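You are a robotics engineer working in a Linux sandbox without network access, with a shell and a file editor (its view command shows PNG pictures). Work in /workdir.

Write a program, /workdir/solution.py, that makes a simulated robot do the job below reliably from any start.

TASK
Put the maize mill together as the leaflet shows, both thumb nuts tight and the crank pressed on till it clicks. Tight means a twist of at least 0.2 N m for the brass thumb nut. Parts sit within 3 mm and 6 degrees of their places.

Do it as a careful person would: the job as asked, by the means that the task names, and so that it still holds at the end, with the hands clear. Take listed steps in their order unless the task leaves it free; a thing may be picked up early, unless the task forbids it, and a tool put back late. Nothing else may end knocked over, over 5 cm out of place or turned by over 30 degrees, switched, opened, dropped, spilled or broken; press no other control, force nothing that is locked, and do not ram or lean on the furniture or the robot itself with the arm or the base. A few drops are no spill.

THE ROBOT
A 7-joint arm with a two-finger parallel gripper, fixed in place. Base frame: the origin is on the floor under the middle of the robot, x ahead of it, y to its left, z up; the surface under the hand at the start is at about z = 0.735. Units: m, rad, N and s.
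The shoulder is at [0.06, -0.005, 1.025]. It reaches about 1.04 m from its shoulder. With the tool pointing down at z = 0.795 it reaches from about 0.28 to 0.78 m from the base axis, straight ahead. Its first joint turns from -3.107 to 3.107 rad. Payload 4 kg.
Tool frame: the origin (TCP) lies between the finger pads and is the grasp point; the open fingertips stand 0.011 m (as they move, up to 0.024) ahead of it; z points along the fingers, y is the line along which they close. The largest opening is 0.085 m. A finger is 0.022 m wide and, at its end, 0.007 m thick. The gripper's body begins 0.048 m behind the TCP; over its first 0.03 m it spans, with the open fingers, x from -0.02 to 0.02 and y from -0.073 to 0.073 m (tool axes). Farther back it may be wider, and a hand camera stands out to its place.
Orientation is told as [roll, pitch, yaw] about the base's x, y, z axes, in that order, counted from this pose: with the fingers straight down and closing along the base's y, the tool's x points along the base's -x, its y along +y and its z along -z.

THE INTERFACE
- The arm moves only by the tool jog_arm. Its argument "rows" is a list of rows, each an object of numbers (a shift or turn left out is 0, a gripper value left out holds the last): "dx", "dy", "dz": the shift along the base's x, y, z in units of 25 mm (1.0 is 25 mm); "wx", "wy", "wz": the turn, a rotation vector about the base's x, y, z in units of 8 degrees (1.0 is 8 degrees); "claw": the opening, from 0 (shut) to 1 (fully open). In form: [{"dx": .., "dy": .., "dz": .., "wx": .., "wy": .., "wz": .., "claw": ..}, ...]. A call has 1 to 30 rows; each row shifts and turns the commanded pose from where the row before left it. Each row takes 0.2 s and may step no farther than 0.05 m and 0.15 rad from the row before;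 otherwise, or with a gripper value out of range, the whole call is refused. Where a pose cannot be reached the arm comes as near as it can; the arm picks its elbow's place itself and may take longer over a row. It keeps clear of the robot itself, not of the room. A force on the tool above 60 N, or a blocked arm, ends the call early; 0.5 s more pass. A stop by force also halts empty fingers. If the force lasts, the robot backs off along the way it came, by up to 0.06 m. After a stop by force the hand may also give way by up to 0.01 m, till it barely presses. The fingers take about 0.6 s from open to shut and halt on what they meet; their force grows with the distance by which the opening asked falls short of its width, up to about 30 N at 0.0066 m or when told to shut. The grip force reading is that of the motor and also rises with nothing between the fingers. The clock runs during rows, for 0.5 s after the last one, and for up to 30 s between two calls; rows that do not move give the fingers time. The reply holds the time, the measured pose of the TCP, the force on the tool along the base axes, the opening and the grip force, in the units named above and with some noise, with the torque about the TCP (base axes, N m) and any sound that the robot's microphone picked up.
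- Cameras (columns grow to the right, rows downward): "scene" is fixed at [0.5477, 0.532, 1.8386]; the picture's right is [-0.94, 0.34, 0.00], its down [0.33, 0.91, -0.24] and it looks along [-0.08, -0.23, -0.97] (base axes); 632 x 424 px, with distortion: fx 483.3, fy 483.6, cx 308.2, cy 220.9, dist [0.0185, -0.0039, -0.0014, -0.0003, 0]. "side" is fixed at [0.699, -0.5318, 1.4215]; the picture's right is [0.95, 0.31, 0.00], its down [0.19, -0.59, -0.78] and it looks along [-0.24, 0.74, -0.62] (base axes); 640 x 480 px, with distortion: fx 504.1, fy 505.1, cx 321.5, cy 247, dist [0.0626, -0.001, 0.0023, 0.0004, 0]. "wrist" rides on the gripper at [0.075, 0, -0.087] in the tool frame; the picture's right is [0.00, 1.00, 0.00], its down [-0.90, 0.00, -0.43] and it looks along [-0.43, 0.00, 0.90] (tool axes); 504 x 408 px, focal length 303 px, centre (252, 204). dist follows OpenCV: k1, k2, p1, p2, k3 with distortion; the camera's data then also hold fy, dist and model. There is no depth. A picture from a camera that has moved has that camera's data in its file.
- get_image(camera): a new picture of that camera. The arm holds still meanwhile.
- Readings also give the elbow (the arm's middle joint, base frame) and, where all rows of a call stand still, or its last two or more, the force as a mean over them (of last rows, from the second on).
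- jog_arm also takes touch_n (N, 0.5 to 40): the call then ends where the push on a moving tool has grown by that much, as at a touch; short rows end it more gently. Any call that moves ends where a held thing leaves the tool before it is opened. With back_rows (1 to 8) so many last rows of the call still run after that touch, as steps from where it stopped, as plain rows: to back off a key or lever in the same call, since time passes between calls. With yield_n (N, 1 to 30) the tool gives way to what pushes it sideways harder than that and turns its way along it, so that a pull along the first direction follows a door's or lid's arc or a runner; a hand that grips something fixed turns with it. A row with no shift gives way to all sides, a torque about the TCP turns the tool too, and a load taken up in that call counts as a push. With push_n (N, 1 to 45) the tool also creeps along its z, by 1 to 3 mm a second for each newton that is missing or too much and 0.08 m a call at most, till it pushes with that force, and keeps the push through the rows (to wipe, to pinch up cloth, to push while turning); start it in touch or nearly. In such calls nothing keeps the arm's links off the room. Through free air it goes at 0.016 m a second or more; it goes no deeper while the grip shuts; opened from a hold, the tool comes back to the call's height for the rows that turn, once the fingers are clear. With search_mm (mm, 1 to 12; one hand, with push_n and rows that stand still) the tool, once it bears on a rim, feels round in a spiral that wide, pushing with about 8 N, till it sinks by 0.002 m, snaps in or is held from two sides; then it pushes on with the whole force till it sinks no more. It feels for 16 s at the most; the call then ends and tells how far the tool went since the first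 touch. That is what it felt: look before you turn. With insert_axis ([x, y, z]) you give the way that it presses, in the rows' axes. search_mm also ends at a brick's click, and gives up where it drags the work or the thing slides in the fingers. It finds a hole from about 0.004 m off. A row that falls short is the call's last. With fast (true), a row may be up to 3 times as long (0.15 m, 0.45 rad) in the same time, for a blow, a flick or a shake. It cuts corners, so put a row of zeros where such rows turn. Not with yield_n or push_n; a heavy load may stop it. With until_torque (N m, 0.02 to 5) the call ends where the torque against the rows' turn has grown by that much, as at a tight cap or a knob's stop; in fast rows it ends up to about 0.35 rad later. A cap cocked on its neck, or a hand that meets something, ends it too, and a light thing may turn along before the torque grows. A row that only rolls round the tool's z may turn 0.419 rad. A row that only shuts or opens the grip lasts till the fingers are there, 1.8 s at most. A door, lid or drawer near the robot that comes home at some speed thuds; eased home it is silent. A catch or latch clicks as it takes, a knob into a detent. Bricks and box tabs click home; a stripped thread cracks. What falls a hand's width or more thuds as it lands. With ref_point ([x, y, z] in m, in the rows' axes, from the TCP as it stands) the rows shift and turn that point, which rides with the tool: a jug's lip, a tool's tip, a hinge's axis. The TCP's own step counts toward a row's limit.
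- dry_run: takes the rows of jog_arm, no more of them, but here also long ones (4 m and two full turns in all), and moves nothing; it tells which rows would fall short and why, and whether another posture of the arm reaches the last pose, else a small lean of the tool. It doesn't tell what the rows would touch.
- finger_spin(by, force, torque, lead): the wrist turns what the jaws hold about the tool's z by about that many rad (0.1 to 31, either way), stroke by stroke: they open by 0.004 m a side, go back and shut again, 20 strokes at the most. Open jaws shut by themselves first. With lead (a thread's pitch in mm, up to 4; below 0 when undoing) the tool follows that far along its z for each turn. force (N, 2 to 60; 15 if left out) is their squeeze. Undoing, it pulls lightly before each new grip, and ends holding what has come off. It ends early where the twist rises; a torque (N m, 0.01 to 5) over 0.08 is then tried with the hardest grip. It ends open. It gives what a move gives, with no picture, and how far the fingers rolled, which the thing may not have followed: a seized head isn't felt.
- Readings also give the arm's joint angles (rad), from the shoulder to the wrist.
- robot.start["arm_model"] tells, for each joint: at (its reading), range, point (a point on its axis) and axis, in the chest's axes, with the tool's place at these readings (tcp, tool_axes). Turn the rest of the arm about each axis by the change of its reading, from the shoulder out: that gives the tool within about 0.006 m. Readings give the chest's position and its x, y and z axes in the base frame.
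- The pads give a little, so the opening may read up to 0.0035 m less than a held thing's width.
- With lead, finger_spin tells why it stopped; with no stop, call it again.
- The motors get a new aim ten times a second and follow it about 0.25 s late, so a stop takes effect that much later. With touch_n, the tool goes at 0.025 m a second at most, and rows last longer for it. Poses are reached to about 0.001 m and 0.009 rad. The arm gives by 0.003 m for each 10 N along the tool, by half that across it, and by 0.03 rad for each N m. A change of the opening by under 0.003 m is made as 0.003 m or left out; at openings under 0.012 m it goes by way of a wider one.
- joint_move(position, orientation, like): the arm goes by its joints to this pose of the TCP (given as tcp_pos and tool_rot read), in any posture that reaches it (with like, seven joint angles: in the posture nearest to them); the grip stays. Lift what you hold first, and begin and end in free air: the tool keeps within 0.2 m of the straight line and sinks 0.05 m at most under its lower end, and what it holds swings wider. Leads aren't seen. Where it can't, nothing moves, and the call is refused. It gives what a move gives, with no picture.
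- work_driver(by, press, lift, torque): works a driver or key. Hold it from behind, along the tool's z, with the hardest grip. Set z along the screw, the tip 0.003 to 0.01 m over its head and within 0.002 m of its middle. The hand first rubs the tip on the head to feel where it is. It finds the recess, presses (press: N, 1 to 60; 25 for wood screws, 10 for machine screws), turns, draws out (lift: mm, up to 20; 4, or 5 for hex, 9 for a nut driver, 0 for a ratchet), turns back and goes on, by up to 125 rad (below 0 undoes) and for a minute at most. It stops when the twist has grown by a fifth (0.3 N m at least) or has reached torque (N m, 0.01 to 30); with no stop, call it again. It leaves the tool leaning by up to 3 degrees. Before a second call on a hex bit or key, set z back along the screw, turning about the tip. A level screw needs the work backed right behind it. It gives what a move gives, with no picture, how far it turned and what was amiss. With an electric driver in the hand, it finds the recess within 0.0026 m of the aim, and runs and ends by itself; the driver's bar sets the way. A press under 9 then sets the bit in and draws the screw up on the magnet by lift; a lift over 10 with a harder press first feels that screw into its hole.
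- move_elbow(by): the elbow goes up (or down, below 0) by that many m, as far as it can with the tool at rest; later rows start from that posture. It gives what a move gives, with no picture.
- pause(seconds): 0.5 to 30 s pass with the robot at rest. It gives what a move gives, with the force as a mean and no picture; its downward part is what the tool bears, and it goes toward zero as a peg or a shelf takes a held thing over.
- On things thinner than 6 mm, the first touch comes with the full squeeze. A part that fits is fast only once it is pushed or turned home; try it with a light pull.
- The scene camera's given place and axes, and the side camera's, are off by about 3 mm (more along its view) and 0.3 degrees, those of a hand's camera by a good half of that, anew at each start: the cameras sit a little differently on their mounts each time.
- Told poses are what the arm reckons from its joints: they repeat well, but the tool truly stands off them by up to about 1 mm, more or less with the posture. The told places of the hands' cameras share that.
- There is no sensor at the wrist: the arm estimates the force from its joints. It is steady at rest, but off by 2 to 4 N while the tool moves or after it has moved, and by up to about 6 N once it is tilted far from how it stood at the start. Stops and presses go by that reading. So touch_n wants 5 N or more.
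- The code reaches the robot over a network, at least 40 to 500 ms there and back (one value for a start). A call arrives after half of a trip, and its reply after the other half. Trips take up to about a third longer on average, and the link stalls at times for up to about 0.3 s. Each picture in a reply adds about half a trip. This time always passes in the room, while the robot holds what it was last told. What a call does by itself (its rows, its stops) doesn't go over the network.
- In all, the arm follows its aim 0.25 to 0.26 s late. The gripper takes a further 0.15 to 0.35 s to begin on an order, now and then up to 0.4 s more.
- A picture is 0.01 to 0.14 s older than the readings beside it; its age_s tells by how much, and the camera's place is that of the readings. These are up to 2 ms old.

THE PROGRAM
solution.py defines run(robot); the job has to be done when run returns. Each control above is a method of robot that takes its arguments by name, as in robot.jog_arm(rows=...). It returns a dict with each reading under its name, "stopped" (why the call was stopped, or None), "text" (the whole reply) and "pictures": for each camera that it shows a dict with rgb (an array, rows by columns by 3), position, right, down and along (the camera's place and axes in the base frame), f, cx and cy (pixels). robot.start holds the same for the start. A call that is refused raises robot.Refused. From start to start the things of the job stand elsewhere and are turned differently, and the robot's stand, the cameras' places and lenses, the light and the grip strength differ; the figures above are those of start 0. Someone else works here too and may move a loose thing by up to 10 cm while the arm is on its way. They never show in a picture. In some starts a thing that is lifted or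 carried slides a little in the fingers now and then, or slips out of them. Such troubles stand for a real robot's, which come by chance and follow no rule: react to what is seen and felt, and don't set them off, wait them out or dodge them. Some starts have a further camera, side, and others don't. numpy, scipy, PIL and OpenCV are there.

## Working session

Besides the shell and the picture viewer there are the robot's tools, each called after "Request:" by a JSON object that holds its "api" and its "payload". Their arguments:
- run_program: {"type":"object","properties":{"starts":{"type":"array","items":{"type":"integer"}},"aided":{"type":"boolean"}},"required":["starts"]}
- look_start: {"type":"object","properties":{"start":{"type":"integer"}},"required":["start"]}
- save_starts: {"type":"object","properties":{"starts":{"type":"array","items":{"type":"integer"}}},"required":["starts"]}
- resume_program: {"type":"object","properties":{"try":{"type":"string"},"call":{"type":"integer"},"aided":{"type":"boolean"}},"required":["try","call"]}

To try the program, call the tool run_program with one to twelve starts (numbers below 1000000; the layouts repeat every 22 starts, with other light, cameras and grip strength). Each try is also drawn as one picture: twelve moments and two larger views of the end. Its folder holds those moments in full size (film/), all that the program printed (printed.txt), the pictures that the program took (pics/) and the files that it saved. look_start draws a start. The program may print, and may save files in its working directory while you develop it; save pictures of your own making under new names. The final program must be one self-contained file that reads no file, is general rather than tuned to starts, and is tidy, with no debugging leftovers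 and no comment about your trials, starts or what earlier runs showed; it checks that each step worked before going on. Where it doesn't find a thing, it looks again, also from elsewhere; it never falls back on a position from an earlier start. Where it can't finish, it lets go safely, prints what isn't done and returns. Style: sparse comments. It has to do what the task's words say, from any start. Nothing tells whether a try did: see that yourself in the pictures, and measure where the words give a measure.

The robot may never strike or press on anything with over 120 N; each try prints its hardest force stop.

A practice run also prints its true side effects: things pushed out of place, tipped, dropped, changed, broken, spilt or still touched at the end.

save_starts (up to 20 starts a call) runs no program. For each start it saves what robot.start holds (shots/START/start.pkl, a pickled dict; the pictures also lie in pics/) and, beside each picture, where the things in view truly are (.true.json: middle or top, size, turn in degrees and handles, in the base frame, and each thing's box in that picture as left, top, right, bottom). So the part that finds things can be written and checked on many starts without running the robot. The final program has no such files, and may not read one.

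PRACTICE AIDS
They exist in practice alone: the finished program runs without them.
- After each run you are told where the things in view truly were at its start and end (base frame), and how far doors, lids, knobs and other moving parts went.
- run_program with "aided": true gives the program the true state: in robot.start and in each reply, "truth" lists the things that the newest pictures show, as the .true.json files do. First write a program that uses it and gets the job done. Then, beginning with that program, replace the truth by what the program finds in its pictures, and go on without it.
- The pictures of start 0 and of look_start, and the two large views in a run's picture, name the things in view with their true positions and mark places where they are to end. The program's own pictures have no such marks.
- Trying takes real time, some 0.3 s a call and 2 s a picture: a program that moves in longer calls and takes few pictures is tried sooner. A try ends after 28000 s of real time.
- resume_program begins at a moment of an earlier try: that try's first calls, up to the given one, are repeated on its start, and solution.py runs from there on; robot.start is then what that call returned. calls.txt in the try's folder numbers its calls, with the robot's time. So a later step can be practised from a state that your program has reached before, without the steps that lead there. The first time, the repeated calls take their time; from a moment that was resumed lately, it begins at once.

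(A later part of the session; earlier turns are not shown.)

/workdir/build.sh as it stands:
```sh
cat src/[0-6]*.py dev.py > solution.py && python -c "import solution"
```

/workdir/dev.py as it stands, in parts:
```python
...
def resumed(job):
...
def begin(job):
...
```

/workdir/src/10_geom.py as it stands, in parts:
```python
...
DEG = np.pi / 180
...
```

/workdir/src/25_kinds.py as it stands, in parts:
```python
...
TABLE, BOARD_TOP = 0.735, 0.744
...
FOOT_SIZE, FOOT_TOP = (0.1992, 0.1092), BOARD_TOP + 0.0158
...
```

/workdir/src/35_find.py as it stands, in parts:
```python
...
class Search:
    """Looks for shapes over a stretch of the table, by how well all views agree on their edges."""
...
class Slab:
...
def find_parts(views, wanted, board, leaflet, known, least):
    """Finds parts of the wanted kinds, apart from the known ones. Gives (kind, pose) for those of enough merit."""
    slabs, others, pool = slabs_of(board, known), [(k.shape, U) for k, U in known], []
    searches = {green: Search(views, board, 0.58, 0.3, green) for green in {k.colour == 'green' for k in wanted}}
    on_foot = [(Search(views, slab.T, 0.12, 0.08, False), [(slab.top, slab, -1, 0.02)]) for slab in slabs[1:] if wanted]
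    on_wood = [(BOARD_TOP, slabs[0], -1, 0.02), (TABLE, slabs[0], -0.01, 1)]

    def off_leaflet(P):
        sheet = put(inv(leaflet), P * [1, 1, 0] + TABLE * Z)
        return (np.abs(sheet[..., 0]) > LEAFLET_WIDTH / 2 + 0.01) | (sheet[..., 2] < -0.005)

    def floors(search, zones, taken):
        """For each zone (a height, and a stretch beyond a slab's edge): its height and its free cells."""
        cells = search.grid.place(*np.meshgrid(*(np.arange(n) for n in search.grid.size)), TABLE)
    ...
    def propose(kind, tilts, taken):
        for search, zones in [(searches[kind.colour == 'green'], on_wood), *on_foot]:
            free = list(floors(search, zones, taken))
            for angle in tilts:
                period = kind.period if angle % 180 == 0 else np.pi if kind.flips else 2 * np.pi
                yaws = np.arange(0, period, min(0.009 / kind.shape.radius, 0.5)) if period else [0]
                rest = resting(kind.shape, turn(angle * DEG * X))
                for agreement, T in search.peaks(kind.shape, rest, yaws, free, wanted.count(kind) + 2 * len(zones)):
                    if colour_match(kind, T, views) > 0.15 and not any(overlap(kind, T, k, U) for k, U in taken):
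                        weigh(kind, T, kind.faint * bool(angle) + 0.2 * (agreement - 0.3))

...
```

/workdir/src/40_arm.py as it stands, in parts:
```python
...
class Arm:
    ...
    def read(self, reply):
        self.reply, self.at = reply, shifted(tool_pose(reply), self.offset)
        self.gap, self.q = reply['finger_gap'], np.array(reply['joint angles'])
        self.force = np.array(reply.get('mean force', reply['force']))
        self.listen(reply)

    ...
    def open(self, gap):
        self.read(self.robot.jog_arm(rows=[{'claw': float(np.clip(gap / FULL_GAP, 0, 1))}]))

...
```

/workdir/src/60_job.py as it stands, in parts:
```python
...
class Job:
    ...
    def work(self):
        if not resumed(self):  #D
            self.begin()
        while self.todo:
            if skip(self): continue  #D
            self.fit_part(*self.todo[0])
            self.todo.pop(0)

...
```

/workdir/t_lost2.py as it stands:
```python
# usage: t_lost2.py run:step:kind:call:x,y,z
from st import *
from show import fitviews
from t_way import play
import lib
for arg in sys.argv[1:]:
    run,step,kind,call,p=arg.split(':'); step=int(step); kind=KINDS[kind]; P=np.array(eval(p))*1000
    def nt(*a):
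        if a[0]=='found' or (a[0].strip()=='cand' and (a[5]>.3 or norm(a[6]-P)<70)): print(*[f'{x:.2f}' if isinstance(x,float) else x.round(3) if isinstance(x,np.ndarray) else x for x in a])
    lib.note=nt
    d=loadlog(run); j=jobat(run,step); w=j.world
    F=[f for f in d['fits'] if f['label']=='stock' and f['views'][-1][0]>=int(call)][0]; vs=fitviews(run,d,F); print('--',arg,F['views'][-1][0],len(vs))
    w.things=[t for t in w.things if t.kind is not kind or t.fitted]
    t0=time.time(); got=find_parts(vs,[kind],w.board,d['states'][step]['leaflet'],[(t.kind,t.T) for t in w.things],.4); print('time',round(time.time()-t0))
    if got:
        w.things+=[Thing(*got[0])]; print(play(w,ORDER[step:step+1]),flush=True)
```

```bash
cd /workdir && python - <<'E'
p='src/35_find.py'; s=open(p).read()
s=s.replace('''    on_foot = [(Search(views, slab.T, 0.12, 0.08, False), [(slab.top, slab, -1, 0.02)]) for slab in slabs[1:] if wanted]
''','''    at_foot = [(Search(views, slab.T, 0.18, 0.13, False), slab) for slab in slabs[1:] if wanted]
''')
s=s.replace('''        for search, zones in [(searches[kind.colour == 'green'], on_wood), *on_foot]:
            free = list(floors(search, zones, taken))
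            for angle in tilts:
''','''        slope = min((FOOT_TOP - BOARD_TOP) / (1.4 * kind.shape.radius) / DEG, 30)
        propped = [a + s for a in tilts if a in kind.lying for s in (-slope, slope)]
        ways = [(searches[kind.colour == 'green'], on_wood, tilts)]
        for search, slab in at_foot:
            ways += [(search, [(slab.top, slab, -1, 0.02)], tilts), (search, [(BOARD_TOP, slab, 0, 0.04)], propped)]
        for search, zones, angles in ways:
            free = list(floors(search, zones, taken))
            for angle in angles:
''')
open(p,'w').write(s)
E
sh build.sh; timeout 550 python t_lost2.py 020_start143:5:spindle:370:.542,.429,.766 "020_start151:2:short pillar:395:.491,.432,.767"; cat src/50_plan.py
```

```text
-- 020_start143:5:spindle:370:.542,.429,.766 380 20
     cand spindle 0 -0.04 0.20 0.16 [540.992 417.453 821.184] 3.51
     cand spindle 0 -0.04 0.25 0.21 [529.068 426.643 828.734] 0.12
     cand spindle 0 -0.04 0.27 0.22 [544.218 436.912 829.093] 0.09
     cand spindle 92 0.09 0.45 0.54 [534.816 438.498 766.146] 92.01
     cand spindle 83 0.08 0.50 0.58 [543.337 428.322 764.882] 76.73
     cand spindle 101 0.07 0.50 0.57 [543.419 428.194 765.579] 76.07
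found spindle 0.58 [0.543 0.428 0.765] 76.73
time 22
spindle:lay c6.7 l28/13 1s | spindle:FIT c10.4 l37/55 0s
-- 020_start151:2:short pillar:395:.491,.432,.767 400 20
     cand short pillar 90 -0.00 0.41 0.31 [607.87  609.748 745.476] 90.00
     cand short pillar 110 0.01 0.59 0.52 [491.338 430.506 767.288] 113.56
found short pillar 0.52 [0.491 0.431 0.767] 113.56
time 9
short pillar:stand c10.2 l28/60 3s | short pillar:FIT c7.1 l46/46 1s


# ---------------------------------------------------------------- room to move

BACK_OFF, MOST_LEAN = 0.03, 63
STANDING, LYING, OVERTURNED = range(3)
SPINS = [pose(R=turn(Z * a)) for a in np.arange(0, 360, 15) * DEG]


def hand_blocks(gap):
    h, tip = gap / MM / 2, tip_reach(gap) / MM
    wide = max(64, h + 32)
    return [b for s in (-1, 1) for b in (
        Block(-11, 11, s * h, s * (h + 8), tip - 38, tip), Block(-9, 9, s * (h + 7), s * (h + 14), tip - 38, tip - 6),
        Block(-18, 18, s * h, s * (h + 32), tip - 70, tip - 37))] + [
        Block(-20, 20, -wide, wide, -100, -48), Block(-38, 38, -40, 40, -130, -76), Block(-58, -35, -16, 16, -118, -78),
        Block(35, 98, -15, 15, -128, -76), Block(38, 86, -50, 50, -168, -128), Block(-48, 48, -48, 48, -360, -130)]


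def backed(T, by=BACK_OFF):
    return T @ pose(-Z * by)


class Thing:
    def __init__(self, kind, T):
        self.kind, self.T, self.fitted = kind, T, False

    @property
    def skin(self):
        return put(self.T, self.kind.shape.skin)

    @property
    def middle(self):
        return put(self.T, self.kind.shape.middle)

    @property
    def loose(self):
        return not self.fitted and self.kind not in (FOOT, HOLDER)

    def poses(self):
        """The poses in which it looks as it does."""
        spins = SPINS[:1] if self.kind.period else SPINS
        return [self.T @ flip @ spin for flip in [np.eye(4)] + [self.kind.flip] * self.kind.flips for spin in spins]

    def nearest(self, T):
        """Of the poses that look like T, the one nearest to its own."""
        if self.kind.flips and T[:3, 2] @ self.T[:3, 2] < 0:
            T = T @ self.kind.flip
        spin = heading(T[:3, :3].T @ self.T[:3, 0])
        return T @ pose(R=turn(Z * (spin - wrap(spin, self.kind.period) if self.kind.period else spin)))


class Move:
    """A thing, a grip, the thing's pose where it is taken and where it is let go, and their cost."""

    def __init__(self, thing, grip, source, place, cost):
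        self.thing, self.grip, self.source, self.place, self.cost = thing, grip, source, place, cost
        self.final = False


class World:
    """What stands where, and which ways are clear."""
    WALL = 0.32  # from the board's middle
    CELL, BESIDE, ABOVE = 0.005, 0.02, 0.015

    def __init__(self, reach, board, leaflet):
        self.reach, self.board, self.leaflet, self.things = reach, board, leaflet, []
        sheet = Block(-LEAFLET_WIDTH / 2 / MM - 15, LEAFLET_WIDTH / 2 / MM + 15, -15, -14, 0, LEAFLET_HEIGHT / MM + 10)
        rim = np.vstack([P for P, _ in BOARD.solids[0].edges(4 * MM)])
        self.fixed = np.vstack([put(leaflet, sheet.skin(0.012)), put(board, rim[rim[:, 2] > -MM / 10])])

    def one(self, kind):
        for thing in self.things:
            if thing.kind is kind:
                return thing
        raise Trouble(f'no {kind.name} is to be seen')

    def missing(self):
        kinds = [FOOT] + [kind for kind, _ in ORDER]
        for thing in self.things:
            if thing.kind in kinds:
                kinds.remove(thing.kind)
        return kinds

    def update(self, thing, T):
        """Gives the thing a new pose; what is fitted to the foot goes along with it."""
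        was, thing.T = thing.T, thing.nearest(T)
        for t in self.things:
            if thing.kind is FOOT and t.fitted:
                t.T = thing.T @ inv(was) @ t.T

    def seat(self, kind, side):
        return upright(self.one(FOOT).T) @ pose([side * ROD_X * MM, 0, kind.seat])

    def over_seat(self, kind, side, within):
        """The part of this kind that is at or above its seat, if there is one."""
        seat = self.seat(kind, side)
        return next((t for t in self.things if t.kind is kind and norm((t.T - seat)[:2, 3]) < within), None)

    def cloud(self, but=None):
        return np.vstack([self.fixed] + [t.skin for t in self.things if t is not but])

    def shapes(self, *but):
        return [(t.kind.shape, t.T) for t in self.things if t not in but]

    def past_wall(self, P):
        return put(inv(self.board), P)[..., 1] - self.WALL

    def crowding(self, poses, gap, cloud):
        """A cost that rises as the hand comes near things, and is infinite if it would touch one."""
        lo, hi = (np.array(v) for v in zip(*[(b.lo, b.hi) for b in hand_blocks(gap)]))
        corners = np.where(np.array(list(itertools.product((0, 1), repeat=3)))[:, None], lo, hi)
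        least = np.ones(len(lo))
        for T in poses:
            W = put(T, corners)
            least = np.minimum(least, np.minimum(W[..., 2] - floor_under(slabs_of(self.board), W), -self.past_wall(W)).min(0))
            Q = put(inv(T), cloud[((cloud > W.min((0, 1)) - 0.015) & (cloud < W.max((0, 1)) + 0.015)).all(1)])
            Q = Q[((Q > lo.min(0) - 0.015) & (Q < hi.max(0) + 0.015)).all(1), None]
            d = np.maximum(np.maximum(lo - Q, Q - hi), 0)
            least = np.minimum(least, np.sqrt((d * d).sum(2).min(0, initial=1)))
            if least.min() < MM:
                return np.inf
        return np.exp(-least / (6 * MM)).sum()

    def access(self, kind, P, grip, rise, cloud, limit=np.inf):
        """The cost of taking or leaving a part at P, which has to rise by so much to come free."""
        T, own = P @ grip.T, put(P, kind.shape.skin)
        lean = (np.pi - tilt(T)) / DEG
        if lean > MOST_LEAN:
            return np.inf
        cost = (lean / 40) ** 1.5 / 2 + sum(self.reach.strain(U) for U in (T, shifted(T, rise * Z), backed(T))) / 3
        way_out = [T, backed(T, BACK_OFF / 2)] + [shifted(backed(T), z * Z) for z in np.arange(0, 0.21, 0.02)]
        for poses, gap, points, weight in (
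                ([T], grip.width + 5 * MM, own, 0), (way_out, grip.opening, np.vstack([cloud, own]), 1),
                ([shifted(T, z * Z) for z in np.arange(0, rise + 0.01, 0.015)], grip.width, cloud, 0.5)):
            crowding = self.crowding(poses, gap, points) if cost < limit else np.inf
            if crowding == np.inf:
                return np.inf
            cost += weight * crowding
        return cost

    def plan(self, thing, grips, places, rise):
        """The cheapest move that brings the thing to one of the places, if there is any."""
        cloud, sources, best, least = self.cloud(thing), thing.poses(), None, np.inf

        def cheapest(grip, poses, rise, limit):
            found, poses = None, [P for P in poses if np.pi - tilt(P @ grip.T) < MOST_LEAN * DEG]
            for P in sorted(poses, key=lambda P: self.reach.strain(P @ grip.T)) if limit > 0 else ():
                cost = self.access(thing.kind, P, grip, rise, cloud, limit)
                if cost < limit:
                    limit, found = cost, P
            return limit, found

        for grip in sorted(grips, key=lambda g: g.cost) if places else ():
            taking, source = cheapest(grip, sources, 0.03, least - grip.cost - 1)
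            if source is not None:
                leaving, place = cheapest(grip, places, rise, least - grip.cost - taking)
                if place is not None:
                    least = grip.cost + taking + leaving
                    best = Move(thing, grip, source, place, least)
        return best

    def roomy_spots(self, thing):
        """The points on the board with the most room round them."""
        cloud = self.cloud(thing)
        spots = put(self.board, [(u, v, 0) for u in np.arange(-0.36, 0.37, 0.02) for v in np.arange(-0.13, 0.1, 0.02)])
        spots[:, 2] = BOARD_TOP
        low, tall = (cKDTree(cloud[cloud[:, 2] > BOARD_TOP + z, :2]).query(spots[:, :2])[0] for z in (0.003, 0.1))
        room = np.min([low, tall - 0.05, 0.03 - slabs_of(self.board)[0].beyond(spots)], axis=0)
        merit = (np.minimum(room, thing.kind.shape.radius + 0.05)
                 - 0.25 * np.abs(np.hypot(*(spots - self.reach.shoulder).T[:2]) - 0.5)
                 - 0.06 * np.linalg.norm(spots - thing.middle, axis=1))
        best = []
        for _ in range(3):
            best.append(spots[merit.argmax()])
            merit[np.linalg.norm(spots - best[-1], axis=1) < 0.08] = -1
        return best

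    def roomy_places(self, thing, rest):
        """Where it can stand, lie with its top towards the robot, or stay upside down."""
        kind, cloud, places = thing.kind, self.cloud(thing), []
        overturned = kind.overturns and thing.T[2, 2] < -0.5
        if kind is SPINDLE and rest == STANDING:
            return [self.one(HOLDER).T @ S for S in SPINS]
        for spot in self.roomy_spots(thing):
            inward = heading(self.reach.shoulder - spot)
            turns = {STANDING: [S[:3, :3] for S in SPINS[::2]],
                     LYING: [turn(Z * (inward + (a + 90 * np.sign(angle)) * DEG)) @ turn(angle * DEG * X) @ S[:3, :3]
                             for a in ((-100, -70, 70, 100) if overturned else (-45, 0, 45))
                             for angle in kind.lying for S in SPINS[:1 if kind.period else None:6]],
                     OVERTURNED: [(S @ kind.flip)[:3, :3] for S in SPINS[::2] if overturned]}
            places += [shifted(resting(kind.shape, R), spot) for R in turns[rest]]
        near = cKDTree(cloud[cloud[:, 2] > BOARD_TOP + 0.003, :2])
        return [P for P in places if slabs_of(self.board)[0].beyond(put(P, kind.shape.skin)).max() < 0
                and near.query(put(P, kind.shape.skin)[:, :2])[0].min() > 0.015]

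    def shift(self, thing, rest):
        return self.plan(thing, [*thing.kind.grips, *thing.kind.spare], self.roomy_places(thing, rest), 0.02)

    def moves(self, thing, seat, detours=(STANDING, LYING, OVERTURNED)):
        """The moves that bring the thing to its seat: directly, or by way of roomier places, ever nearer to standing."""
        kind, was = thing.kind, thing.T
        move = self.plan(thing, kind.grips, [seat @ S for S in SPINS[::12 if kind.period else 1]],
                         kind.mouth - kind.seat + 0.012)
        if move:
            move.final = True
            return [move]
        for n, rest in enumerate(detours):
            move = self.shift(thing, rest)
            if move:
                thing.T = move.place
                further = self.moves(thing, seat, detours[:n])
                thing.T = was
                if further:
                    return [move, *further]
        return []

    def next_move(self, things, seat):
        """For the handiest of these things, or for a loose one that is in its way."""
        ways = [way for way in (self.moves(thing, seat) for thing in things) if way]
        if ways:
            return min(ways, key=lambda way: sum(move.cost for move in way))[0]
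        for thing in things:
            bare = copy.copy(self)
            bare.things = [t for t in self.things if t is thing or not t.loose]
            way = bare.moves(thing, seat)
            ends = [(way[0].source, way[0].grip), (way[-1].place, way[-1].grip)] if way else []
            for other in [t for t in self.things if t not in bare.things]:
                if any(self.access(thing.kind, P, grip, 0.03, other.skin) == np.inf for P, grip in ends):
                    move = self.shift(other, STANDING) or self.shift(other, LYING)
                    if move:
                        return move
        return None

    def heights(self, but=None):
        """A function that gives the lowest safe height over points."""
        def cell(P):
            return tuple(np.clip((P[:, :2] + 1.2) / self.CELL, 0, 479).astype(int).T)

        cloud, top = self.cloud(but), np.full((480, 480), BOARD_TOP, np.float32)
        np.maximum.at(top, cell(cloud), cloud[:, 2])
        top = cv2.dilate(top, cv2.getStructuringElement(cv2.MORPH_ELLIPSE, (2 * round(self.BESIDE / self.CELL) + 1,) * 2))
        return lambda P: top[cell(P)] + self.ABOVE

    def cleared(self, T, body, heights):
        """The pose, raised and drawn in until the body (points in the tool's frame) is well clear."""
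        for _ in range(4):
            T = shifted(T, -self.board[:3, 1] * max(self.past_wall(put(T, body)).max(), 0))
            P = put(T, body)
            T = self.reach.drawn_in(shifted(T, Z * max((heights(P) - P[:, 2]).max(), 0)))
        return T

    def route(self, A, q7, B, body, heights):
        """From over A to over B, no higher than what lies between asks."""
        path = self.reach.between(A, q7, B)
        z = np.array([self.cleared(T, body, heights)[2, 3] for T in path])
        z = np.maximum(z, np.maximum(np.r_[z[1:], z[-1]], np.r_[z[0], z[:-1]]) - self.ABOVE / 2)
        z = np.minimum(np.maximum.accumulate(z), np.maximum.accumulate(z[::-1])[::-1])
        return [self.cleared(shifted(T, Z * (h - T[2, 3])), body, heights) for T, h in zip(path, z)]
```

```bash
cd /workdir && cat src/10_geom.py src/20_parts.py src/30_view.py; grep -n "#D" src/*.py | grep -v "note(\|keep(" ; python -c "import pyflakes" 
```

```text
"""Puts the maize mill together.

Parts are found by fitting their shapes to the edges in the wrist camera's pictures. Each
one gets a grip that is clear and in reach both where it lies and where it goes, is measured
again in the fingers, set in place under a force guard and checked by eye.
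"""
import contextlib
import copy
import itertools
import re

import cv2
import numpy as np
from numpy.linalg import inv
from scipy.spatial import cKDTree
from scipy.spatial.transform import Rotation

MM = 0.001
DEG = np.pi / 180
X, Y, Z = np.eye(3)
DOWN = np.diag([-1.0, 1.0, -1.0])


class Trouble(Exception):
    """A step did not work; it may be tried again."""


class OutOfReach(Trouble):
    """A joint came to its stop."""


# ---------------------------------------------------------------- poses

def norm(v):
    return float(np.linalg.norm(v))


def unit(v):
    return v / (np.linalg.norm(v, axis=-1, keepdims=True) + 1e-12)


def wrap(a, period=2 * np.pi):
    return (a + period / 2) % period - period / 2


def turn(v):
    return cv2.Rodrigues(np.asarray(v, float))[0]


def turn_of(R):
    return Rotation.from_matrix(R).as_rotvec()


def swing(a, b):
    """The least turn that takes direction a to direction b."""
    c = np.cross(a, b)
    return turn(unit(c) * np.arctan2(norm(c), a @ b))


def heading(v):
    return float(np.arctan2(v[1], v[0]))


def level(a):
    return np.array([np.cos(a), np.sin(a), 0.0])


def pose(p=(0, 0, 0), R=None):
    T = np.eye(4)
    T[:3, 3] = p
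    if R is not None:
        T[:3, :3] = R
    return T


def put(T, P):
    return np.asarray(P) @ T[:3, :3].T + T[:3, 3]


def shifted(T, d):
    return pose(T[:3, 3] + d, T[:3, :3])


def turned(T, R, about):
    return pose(about + R @ (T[:3, 3] - about), R @ T[:3, :3])


def tilt(T):
    return float(np.arccos(np.clip(T[2, 2], -1, 1)))


def upright(T):
    return pose(T[:3, 3], swing(T[:3, 2], Z) @ T[:3, :3])


def steps(a, b, step):
    n = max(int(abs(b - a) / step), 1)
    return a + (b - a) * (np.arange(n) + 0.5) / n


# ---------------------------------------------------------------- shapes (given in mm)

class Lathe:
    """A closed (radius, height) profile turned about an upright axis at x."""

    def __init__(self, profile, x=0.0):
        self.a = np.array(profile, float) * MM
        self.b = np.roll(self.a, -1, axis=0)
        self.at = X * x * MM

    def inside(self, P):
        r, z = np.hypot(P[:, :1] - self.at[0], P[:, 1:2]), P[:, 2:]
        (r0, z0), (r1, z1) = self.a.T, self.b.T
        crossed = ((z0 > z) != (z1 > z)) & (r < r0 + (z - z0) * (r1 - r0) / (z1 - z0 + 1e-12))
        return crossed.sum(1) % 2 == 1

    def ring(self, r, z, step, least):
        a = steps(0, 2 * np.pi, min(step / max(r, 1e-6), 2 * np.pi / least))
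        c, s = np.cos(a), np.sin(a)
        return np.c_[r * c, r * s, z + 0 * a] + self.at, np.c_[-s, c, 0 * a]

    def edges(self, step):
        return [self.ring(r, z, step, 20) for r, z in self.a if r > 0]

    def flanks(self, step):
        """Rows of (x, radius, height, slope) along the outer sides."""
        return [(self.at[0], r0 + (z - z0) * (r1 - r0) / (z1 - z0), z, (r1 - r0) / (z1 - z0))
                for (r0, z0), (r1, z1) in zip(self.a, self.b) if z1 - z0 > 2.5 * MM
                for z in steps(z0, z1, step)]

    def skin(self, step):
        return np.vstack([self.ring(*(a + (b - a) * t), step, 8)[0] for a, b in zip(self.a, self.b)
                          if a[0] + b[0] > 0
                          for t in np.linspace(0, 1, int(norm(b - a) / step) + 2)[:-1]])

    def hits(self, P, D):
        """Distances along rays at which they cross the surface (nan where they don't)."""
        P = P - self.at
        (r0, z0), (r1, z1) = self.a.T, self.b.T
        pz, dz = P[:, 2:], D[:, 2:]
        pp, pd, dd = ((U[:, :2] * V[:, :2]).sum(1)[:, None] for U, V in ((P, P), (P, D), (D, D)))
        flat = np.abs(z1 - z0) < 1e-7
        k = (r1 - r0) / np.where(flat, 1, z1 - z0)
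        m, n = r0 + k * (pz - z0), k * dz
        a, b = dd - n * n, pd - m * n
        with np.errstate(all='ignore'):
            root = np.sqrt(b * b - a * (pp - m * m))
            out = []
            for t in ((-b - root) / a, (-b + root) / a):
                z = pz + t * dz
                out.append(np.where(~flat & ((z - z0) * (z - z1) <= 0), t, np.nan))
            t = (z0[flat] - pz) / dz
            r = np.sqrt(pp + 2 * pd * t + dd * t * t)
            out.append(np.where((r - r0[flat]) * (r - r1[flat]) <= 0, t, np.nan))
        return np.hstack(out)


class Block:
    def __init__(self, x0, x1, y0, y1, z0, z1):
        self.lo = np.minimum([x0, y0, z0], [x1, y1, z1]) * MM
        self.hi = np.maximum([x0, y0, z0], [x1, y1, z1]) * MM

    def inside(self, P):
        return ((P > self.lo) & (P < self.hi)).all(1)

    def edges(self, step):
        out = []
        for i in range(3):
            s = steps(self.lo[i], self.hi[i], step)
            j, k = (i + 1) % 3, (i + 2) % 3
            for u, v in itertools.product((self.lo[j], self.hi[j]), (self.lo[k], self.hi[k])):
                P = np.empty((len(s), 3))
                P[:, i], P[:, j], P[:, k] = s, u, v
                out.append((P, np.tile(np.eye(3)[i], (len(s), 1))))
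        return out

    def flanks(self, step):
        return []

    def skin(self, step):
        axes = [np.linspace(a, b, int((b - a) / step) + 2) for a, b in zip(self.lo, self.hi)]
        P = np.stack(np.meshgrid(*axes), -1).reshape(-1, 3)
        return P[(np.isclose(P, self.lo) | np.isclose(P, self.hi)).any(1)]

    def hits(self, P, D):
        a, b = (self.lo - P) / (D + 1e-12), (self.hi - P) / (D + 1e-12)
        t = np.c_[np.minimum(a, b).max(1), np.maximum(a, b).min(1)]
        return np.where((t[:, 0] < t[:, 1])[:, None], t, np.nan)


def tube(inner, outer, z0, z1, x=0.0):
    return Lathe([(inner, z0), (outer, z0), (outer, z1), (inner, z1)], x)


class Shape:
    """Solids less cuts, with points along its edges and over its skin."""

    def __init__(self, solids, cuts=(), step=2.0, crease=0.1):
        self.solids, self.cuts = solids, cuts
        P, T = (np.vstack(v) for v in zip(*[e for s in [*solids, *cuts] for e in s.edges(step * MM)]))
        u = unit(np.cross(T, [0.21, 0.33, 0.92]))
        v = np.cross(T, u)
        filled = np.mean([self.inside(P + 0.4 * MM * (np.cos(a) * u + np.sin(a) * v))
                          for a in steps(0, 2 * np.pi, 0.26)], axis=0)
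        sharp = (np.abs(filled - 0.5) > crease) & (filled > 0) & (filled < 1)
        self.edge, self.along = P[sharp], T[sharp]
        self.flank = np.array([f for s in solids for f in s.flanks(step * MM)]).reshape(-1, 4)
        self.skin = np.vstack([s.skin(4 * MM) for s in solids])
        self.middle = (self.skin.min(0) + self.skin.max(0)) / 2
        self.radius = np.linalg.norm(self.skin - self.middle, axis=1).max()

    def inside(self, P):
        within = np.any([s.inside(P) for s in self.solids], axis=0)
        for cut in self.cuts:
            within &= ~cut.inside(P)
        return within

    def above(self, z):
        """The shape with only those of its edges that lie over a height."""
        other, high = copy.copy(self), self.edge[:, 2] > z * MM
        other.edge, other.along, other.flank = self.edge[high], self.along[high], self.flank[:0]
        return other

    def hides(self, P, eye, slack=0.0):
        """Which of the points this shape hides from the eye."""
        D = unit(eye - P)
        off = self.middle - P
        along = (off * D).sum(1)
        near = ((off * off).sum(1) - along ** 2 < self.radius ** 2) & (along > -self.radius)
        hidden = np.zeros(len(P), bool)
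        if near.any():
            P, D = P[near], D[near]
            t = np.hstack([s.hits(P, D) for s in self.solids])
            hit = (t > slack) & (t < np.linalg.norm(eye - P, axis=1)[:, None])
            for cut in self.cuts:
                i, j = np.nonzero(hit)
                hit[i, j] = ~cut.inside(P[i] + D[i] * t[i, j, None])
            hidden[near] = hit.any(1)
        return hidden

    def outline(self, eye):
        """The edge and flank points seen from the eye, with their directions."""
        P, T = [self.edge], [self.along]
        x, r, z, k = self.flank.T
        cos = (r + k * (eye[2] - z)) / (np.hypot(eye[0] - x, eye[1]) + 1e-9)
        x, r, z, k, cos = (v[np.abs(cos) < 0.98] for v in (x, r, z, k, cos))
        for side in (-1, 1):
            a = np.arctan2(eye[1], eye[0] - x) + side * np.arccos(cos)
            P.append(np.c_[x + r * np.cos(a), r * np.sin(a), z])
            T.append(unit(np.c_[k * np.cos(a), k * np.sin(a), 1 + 0 * a]))
        P, T = np.vstack(P), np.vstack(T)
        seen = ~self.hides(P, eye, 0.6 * MM) & (np.abs((unit(eye - P) * T).sum(1)) < 0.95)
        return P[seen], T[seen]


# ---------------------------------------------------------------- the hand

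MOUNT = pose([0.075, 0, -0.0874], turn(-25.5 * DEG * Y) @ turn(90 * DEG * Z))
FULL_GAP = 0.0852


def tip_reach(gap):
    """How far the fingertips stand ahead of the TCP; they advance as they close."""
    return (np.sqrt(57.15 ** 2 - (gap / MM / 2 - 5) ** 2) - 32.6) * MM


FINGER_SHAPES = {}


def finger_shape(gap):
    """What the hand hides from its camera at an opening in mm."""
    if gap not in FINGER_SHAPES:
        h, tip = gap / 2, tip_reach(gap * MM) / MM
        FINGER_SHAPES[gap] = Shape([b for s in (-1, 1) for b in (
            Block(-11.5, 11, s * (h - 0.5), s * (h + 9), tip - 38, tip + 0.7),
            Block(-9, 9, s * (h + 8), s * (h + 16), tip - 38, tip - 6),
            Block(-15, 15, s * (h + 2), s * (h + 34), tip - 70, tip - 32),
            Block(-20, 20, 0, s * 45, -70, -47))], step=50)
    return FINGER_SHAPES[gap]


class PadOutline:
    """The open finger pads' silhouette, which tells how the wrist camera truly sits."""
    LINES = [((9, 43.6, 10.5), (9, 49.6, 10.5), 8), ((8, 42.6, 10.5), (-9.4, 42.6, 10.5), 14),
             ((-10.4, 42.6, 9.5), (-10.4, 42.6, -25.5), 30), ((9, 50.6, 9.5), (9, 50.6, 5.5), 6),
             ((-10.4, 43.4, -26.5), (-10.4, 46.1, -26.5), 5)]
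    middle = MOUNT[:3, 3]

    def outline(self, eye):
        lines = [np.linspace(a, b, n) * [1, s, 1] * MM for s in (-1, 1) for a, b, n in self.LINES]
        return np.vstack(lines), np.vstack([unit(np.gradient(line, axis=0)) for line in lines])


# ---------------------------------------------------------------- pictures and fits

def sample(image, uv, how=cv2.INTER_LINEAR):
    uv = np.asarray(uv, np.float32)
    flat = uv.reshape(-1, 2)
    padded = np.zeros((-(-len(flat) // 256) * 256 or 256, 2), np.float32)
    padded[:len(flat)] = flat
    out = cv2.remap(image, padded.reshape(-1, 256, 2), None, how)
    return out.reshape(len(padded), -1)[:len(flat)].reshape(uv.shape[:-1] + image.shape[2:])


def edge_field(image, blur):
    """Per pixel: edge contrast times the unit vector of twice the edge's normal angle."""
    smooth = cv2.GaussianBlur(image, (0, 0), blur)
    gx, gy = (cv2.Scharr(smooth, cv2.CV_32F, *d, scale=1 / 32) for d in ((1, 0), (0, 1)))
    xx, yy, xy = ((a * b).mean(2) for a, b in ((gx, gx), (gy, gy), (gx, gy)))
    light = cv2.GaussianBlur(image.mean(2), (0, 0), 5) + 25
    return np.dstack([xx - yy, 2 * xy]) / (np.sqrt(xx + yy + 1e-3) * light)[..., None]


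class View:
    """A picture with its camera's pose; for the wrist camera also the tool's pose and opening."""
    FAINT = 0.03

    def __init__(self, picture, gap=None):
        self.rgb = np.asarray(picture['rgb'])
        told = np.array([picture[k] for k in ('right', 'down', 'along')], float).T
        self.camera = pose(picture['position'], Rotation.from_matrix(told).as_matrix())
        self.tool, self.gap, self.load = None, gap, []
        self.f = np.array([picture['f'], picture.get('fy', picture['f'])], float)
        self.centre = np.array([picture['cx'], picture['cy']], float) - 0.5
        self.dist = np.array(picture.get('dist', np.zeros(5)), float)
        self.size = np.array(self.rgb.shape[1::-1])
        self.field = edge_field(self.rgb.astype(np.float32), 0.7)
        self.kept = {}

    @property
    def eye(self):
        return self.camera[:3, 3]

    def from_camera(self, camera, tool):
        other = copy.copy(self)
        other.camera, other.tool = camera, tool
        return other

    def holding(self, shape, hold):
        other = copy.copy(self)
        other.load = [(shape, self.tool @ hold)]
        return other

    def in_tool_frame(self):
        return self.from_camera(inv(self.tool) @ self.camera, np.eye(4))

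    def project(self, P):
        Q = (np.asarray(P) - self.eye) @ self.camera[:3, :3]
        xy = Q[..., :2] / np.maximum(Q[..., 2:], 1e-3)
        if self.dist.any():
            k1, k2, p1, p2, _ = self.dist
            x, y = np.clip(xy[..., 0], -2, 2), np.clip(xy[..., 1], -2, 2)
            rr = x * x + y * y
            k = 1 + rr * (k1 + k2 * rr)
            xy = np.stack([x * k + 2 * p1 * x * y + p2 * (rr + 2 * x * x),
                           y * k + 2 * p2 * x * y + p1 * (rr + 2 * y * y)], -1)
        return xy * self.f + self.centre

    def within(self, uv, margin=3):
        return ((uv > margin) & (uv < self.size - 1 - margin)).all(-1)

    def clear(self):
        """1 where the picture shows the room, 0 on the hand and the border."""
        if 'clear' not in self.kept:
            mask = np.zeros(self.rgb.shape[:2], np.float32)
            mask[2:-2, 2:-2] = 1
            for block in finger_shape(round(self.gap / MM)).solids if self.tool is not None else ():
                corners = put(self.tool, list(itertools.product(*zip(block.lo - MM, block.hi + MM))))
                cv2.fillConvexPoly(mask, cv2.convexHull(np.int32(np.clip(self.project(corners), -5000, 5000))), 0)
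            self.kept['clear'] = mask
        return self.kept['clear']

    def seen(self, shape, T, others=(), hand=True):
        """The shape's outline at pose T, less what the hand and other things hide."""
        P, D = shape.outline(put(inv(T), self.eye))
        W = put(T, P)
        keep = self.within(self.project(W))
        if hand and self.tool is not None:
            others = [*others, *self.load, (finger_shape(round(self.gap / MM)), self.tool)]
        for other, U in others:
            back = inv(U)
            keep[keep] = ~other.hides(put(back, W[keep]), put(back, self.eye), 0.3 * MM)
        return P[keep], D[keep]

    def normals(self, W, D):
        uv = self.project(W)
        d = unit(self.project(W + 1e-4 * D) - uv)
        n = np.stack([-d[..., 1], d[..., 0]], -1)
        return uv, n, np.stack([n[..., 0] ** 2 - n[..., 1] ** 2, 2 * n[..., 0] * n[..., 1]], -1)

    def nearest_edges(self, W, D, reach):
        """For each outline point: its normal, the offset to the likeliest edge, that edge's weight."""
        uv, n, double = self.normals(W, D)
        step = 0.5 if reach < 2 else 1.0
        d = step * np.arange(-int(2.5 * reach / step) - 1, int(2.5 * reach / step) + 2)
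        s = (sample(self.field, uv[:, None] + d[:, None] * n[:, None], cv2.INTER_CUBIC) * double[:, None]).sum(2)
        s = np.maximum(s, 0)
        left, mid, right = s[:, :-2], s[:, 1:-1], s[:, 2:]
        at = d[1:-1] + step * 0.5 * (right - left) / np.maximum(2 * mid - left - right, 1e-9)
        weight = np.where((mid > left) & (mid >= right),
                          mid ** 2 / (mid ** 2 + self.FAINT ** 2) * np.exp(-0.5 * np.minimum((at / reach) ** 2, 50)), 0)
        best = np.arange(len(uv)), weight.argmax(1)
        return n, np.where(weight[best] > 0, at[best], 0), weight[best]


def pixel_slopes(view, W, n, about):
    """How far points move along their image normals per shift and per turn about a point."""
    R = view.camera[:3, :3]
    Q = (W - view.eye) @ R
    g = (np.c_[n, -(n * Q[:, :2]).sum(1) / Q[:, 2]] * view.f[0] / Q[:, 2:]) @ R.T
    return np.c_[g, np.cross(W - about, g)]


class Fit:
    def __init__(self, T, score, scores, count, spread):
        self.T, self.score, self.scores, self.count, self.spread = T, score, scores, count, spread


def fit(shape, T0, views, loose, others=(), reaches=(3, 2, 1.3, 1), about=None, frame=None, start=None, hand=True):
    """Moves the shape till its outline lies on the pictures' edges.

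    loose: how far it may stray from T0 along and about the axes of frame (mm and degrees),
    turning about its own point `about`.
    """
    about = shape.middle if about is None else about
    axes = np.kron(np.eye(2), np.eye(3) if frame is None else frame)
    prior = axes @ np.diag((np.array(loose) * np.repeat([MM, DEG], 3) + 1e-7) ** -2.0) @ axes.T
    T = T0 if start is None else start
    H = prior
    for k, reach in enumerate(reaches):
        if k % 2 == 0:
            outlines = [(v, *v.seen(shape, T, others, hand)) for v in views]
        for _ in range(3):
            centre = put(T, about)
            strayed = np.r_[centre - put(T0, about), turn_of(T[:3, :3] @ T0[:3, :3].T)]
            H, g, weights = prior.copy(), -prior @ strayed, []
            for view, P, D in outlines:
                if len(P) < 8:
                    weights.append(np.zeros(0))
                    continue
                W = put(T, P)
                n, offset, weight = view.nearest_edges(W, D @ T[:3, :3].T, reach)
                J = pixel_slopes(view, W, n, centre)
                weights.append(weight)
                Jw = J.T * (weight / (2 * reach) ** 2)
                H += Jw @ J
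                g += Jw @ offset
            move = np.linalg.solve(H, g)
            T = shifted(turned(T, turn(move[3:]), centre), move[:3])
    count = sum(len(w) for w in weights)
    return Fit(T, sum(w.sum() for w in weights) / (count + 10), [w.mean() if len(w) else np.nan for w in weights],
               count, np.linalg.inv(H))
src/40_arm.py:180:        view.id = len(LOG) - 1  #D
src/60_job.py:505:        if not resumed(self):  #D
src/60_job.py:508:            if skip(self): continue  #DTraceback (most recent call last):
  File "<string>", line 1, in <module>
    import pyflakes
ModuleNotFoundError: No module named 'pyflakes'
```

```bash
cd /workdir && cat > mkfinal.py <<'E'
import glob, re
s = ''.join(open(f).read() for f in sorted(glob.glob('src/[0-6]*.py')))
s = s.replace("        if not resumed(self):  #D\n            self.begin()\n", "        self.begin()\n")
s = ''.join(l for l in s.splitlines(True) if not l.rstrip().endswith('#D'))
s = re.sub(r"        free = (arm\.jog\(.*\))\n        return free\n", r"        return \1\n", s)
open('final.py', 'w').write(s)
E
python mkfinal.py && python - <<'E'
import ast,re,collections
s=open('/workdir/final.py').read(); t=ast.parse(s)
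loads=collections.Counter()
for n in ast.walk(t):
    if isinstance(n,ast.Name) and isinstance(n.ctx,ast.Load): loads[n.id]+=1
    if isinstance(n,ast.Attribute) and isinstance(n.ctx,ast.Load): loads[n.attr]+=1
kw=collections.Counter(k.arg for n in ast.walk(t) if isinstance(n,ast.Call) for k in n.keywords)
for n in ast.walk(t):
    if isinstance(n,(ast.FunctionDef,ast.ClassDef)) and not loads[n.name] and not n.name.startswith('__'): print('unused def',n.name)
    if isinstance(n,ast.Attribute) and isinstance(n.ctx,ast.Store) and not loads[n.attr]: print('unused attr',n.attr)
    if isinstance(n,ast.Name) and isinstance(n.ctx,ast.Store) and not loads[n.id] and n.id!='_': print('unused name',n.id,n.lineno)
    if isinstance(n,ast.FunctionDef):
        used={m.id for m in ast.walk(n) if isinstance(m,ast.Name) and isinstance(m.ctx,ast.Load)}
        for m in ast.walk(n):
            if isinstance(m,ast.Name) and isinstance(m.ctx,ast.Store) and m.id not in used and m.id!='_': print('unused local',n.name,m.id)
        for a in n.args.args:
            if a.arg not in used and a.arg!='self': print('unused arg',n.name,a.arg)
        for a in n.args.args[len(n.args.args)-len(n.args.defaults):]:
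            calls=[c for c in ast.walk(t) if isinstance(c,ast.Call) and (getattr(c.func,'id',None)==n.name or getattr(c.func,'attr',None)==n.name)]
            idx=[x.arg for x in n.args.args if x.arg!='self'].index(a.arg)
            if n.name!='__init__' and not any(len(c.args)>idx or any(k.arg==a.arg for k in c.keywords) for c in calls): print('default never overridden',n.name,a.arg)
print(len(s.splitlines()), max(map(len,s.splitlines())), sum(len(l)>120 for l in s.splitlines()))
E
grep -n "hand=\|, hand)\|spread" src/*.py dev.py *.py | grep -v "^solution\|^final\|^sol_keep" | cut -c1-160; awk 'length>120' final.py
```

```text
default never overridden fit hand
unused def run
unused arg flanks step
unused arg outline eye
1881 135 19
src/30_view.py:82:    def seen(self, shape, T, others=(), hand=True):
src/30_view.py:124:    def __init__(self, T, score, scores, count, spread):
src/30_view.py:125:        self.T, self.score, self.scores, self.count, self.spread = T, score, scores, count, spread
src/30_view.py:128:def fit(shape, T0, views, loose, others=(), reaches=(3, 2, 1.3, 1), about=None, frame=None, start=None, hand=True):
src/30_view.py:141:            outlines = [(v, *v.seen(shape, T, others, hand)) for v in views]
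lib.py:8:def overlay(view,items,box=None,scale=4,g=0.7,hand=True,size=None):
t_fing.py:32:print(np.sqrt(np.diag(F[0].spread))/np.repeat([MM,DEG],3))
           looks=('pale', 0.5), lying=(78.3,), leaning=(15,), overturns=True, upturned=across(34.5, 28, 51, (28,), either_way(45, 60)))
            all_round(across(23.5, 0, 30, (3, 10), either_way(0, 45)) + beside(23.5, 0, 30, (15, 28), 10, either_way(45, 90))),
STAND = Kind('spindle in its holder', Shape(SPINDLE.shape.solids + HOLDER.shape.solids), np.pi / 2, looks=('dark', 0.05))
              all_round(across(13.2, 0, 22, (6, 12), either_way(0, 45)) + beside(13.2, 0, 22, (18, 23), 10, either_way(30, 105))),
           across(13.6, 2.7, 14, (2.5, 5), either_way(0, 45), (2, 4, 8)) + beside(13.6, 2.7, 14, (8,), 10, either_way(45, 90)),
    Lathe([(0, 7.8), (8.5, 7.8), (11.4, 13), (11.4, 37.6), (8, 41.8), (0, 41.8)], KNOB_X)], crease=0.03), 2 * np.pi, 203, 217,
    + all_round(across(12.8, 0, 17.7, (2,), either_way(30, 45)) + beside(12.8, 0, 17.7, (20,), 10, either_way(60, 105))),
            scores.append(allowed * sum(self.grid.match(self.layer(base + n), P[k == n] @ R.T, V[k == n]) for n in main))
    return max((fit(LUGS, T @ pose(R=turn(Z * a)), views, [0, 0, 0, 0, 0, 1.5], [(RING.shape, T @ pose(R=turn(Z * a)))], (1.3,))
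            least = np.minimum(least, np.minimum(W[..., 2] - floor_under(slabs_of(self.board), W), -self.past_wall(W)).min(0))
        """The moves that bring the thing to its seat: directly, or by way of roomier places, ever nearer to standing."""
        top = cv2.dilate(top, cv2.getStructuringElement(cv2.MORPH_ELLIPSE, (2 * round(self.BESIDE / self.CELL) + 1,) * 2))
            raise Trouble('the arm was stopped on its way') if self.arm.reply['stopped'] else OutOfReach('the arm fell short')
            self.go([arm.reach.drawn_in(shifted(arm.aim, z * Z)) for z in np.linspace(0, rise, int(rise / 0.015) + 2)[1:]], 0.03)
        spun = [turned(slid.T, turn(slid.T[:3, 2] * a * DEG), 0 * X) for a in (-12, -6, 0, 6, 12) if self.load.kind.period]
        slid = likeliest([slid] + [fit(shape, U, views, [1.5, 0.4, 2, 0.7, 3, 2], (), reaches, tcp, frame) for U in spun])
        place = places[np.argmin(costs)] if min(costs, default=np.inf) < np.inf else shifted(now, world.roomy_spots(thing)[0])
        """Slides the held part down; tells whether it came to bear on its seat, or on the thread or catch above that."""
        T = pose(put(crank.T, CRANK_TOP * Z) + (tip_reach(0) + 0.008) * Z, upright(arm.aim @ pose(R=DOWN))[:3, :3] @ DOWN)
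```

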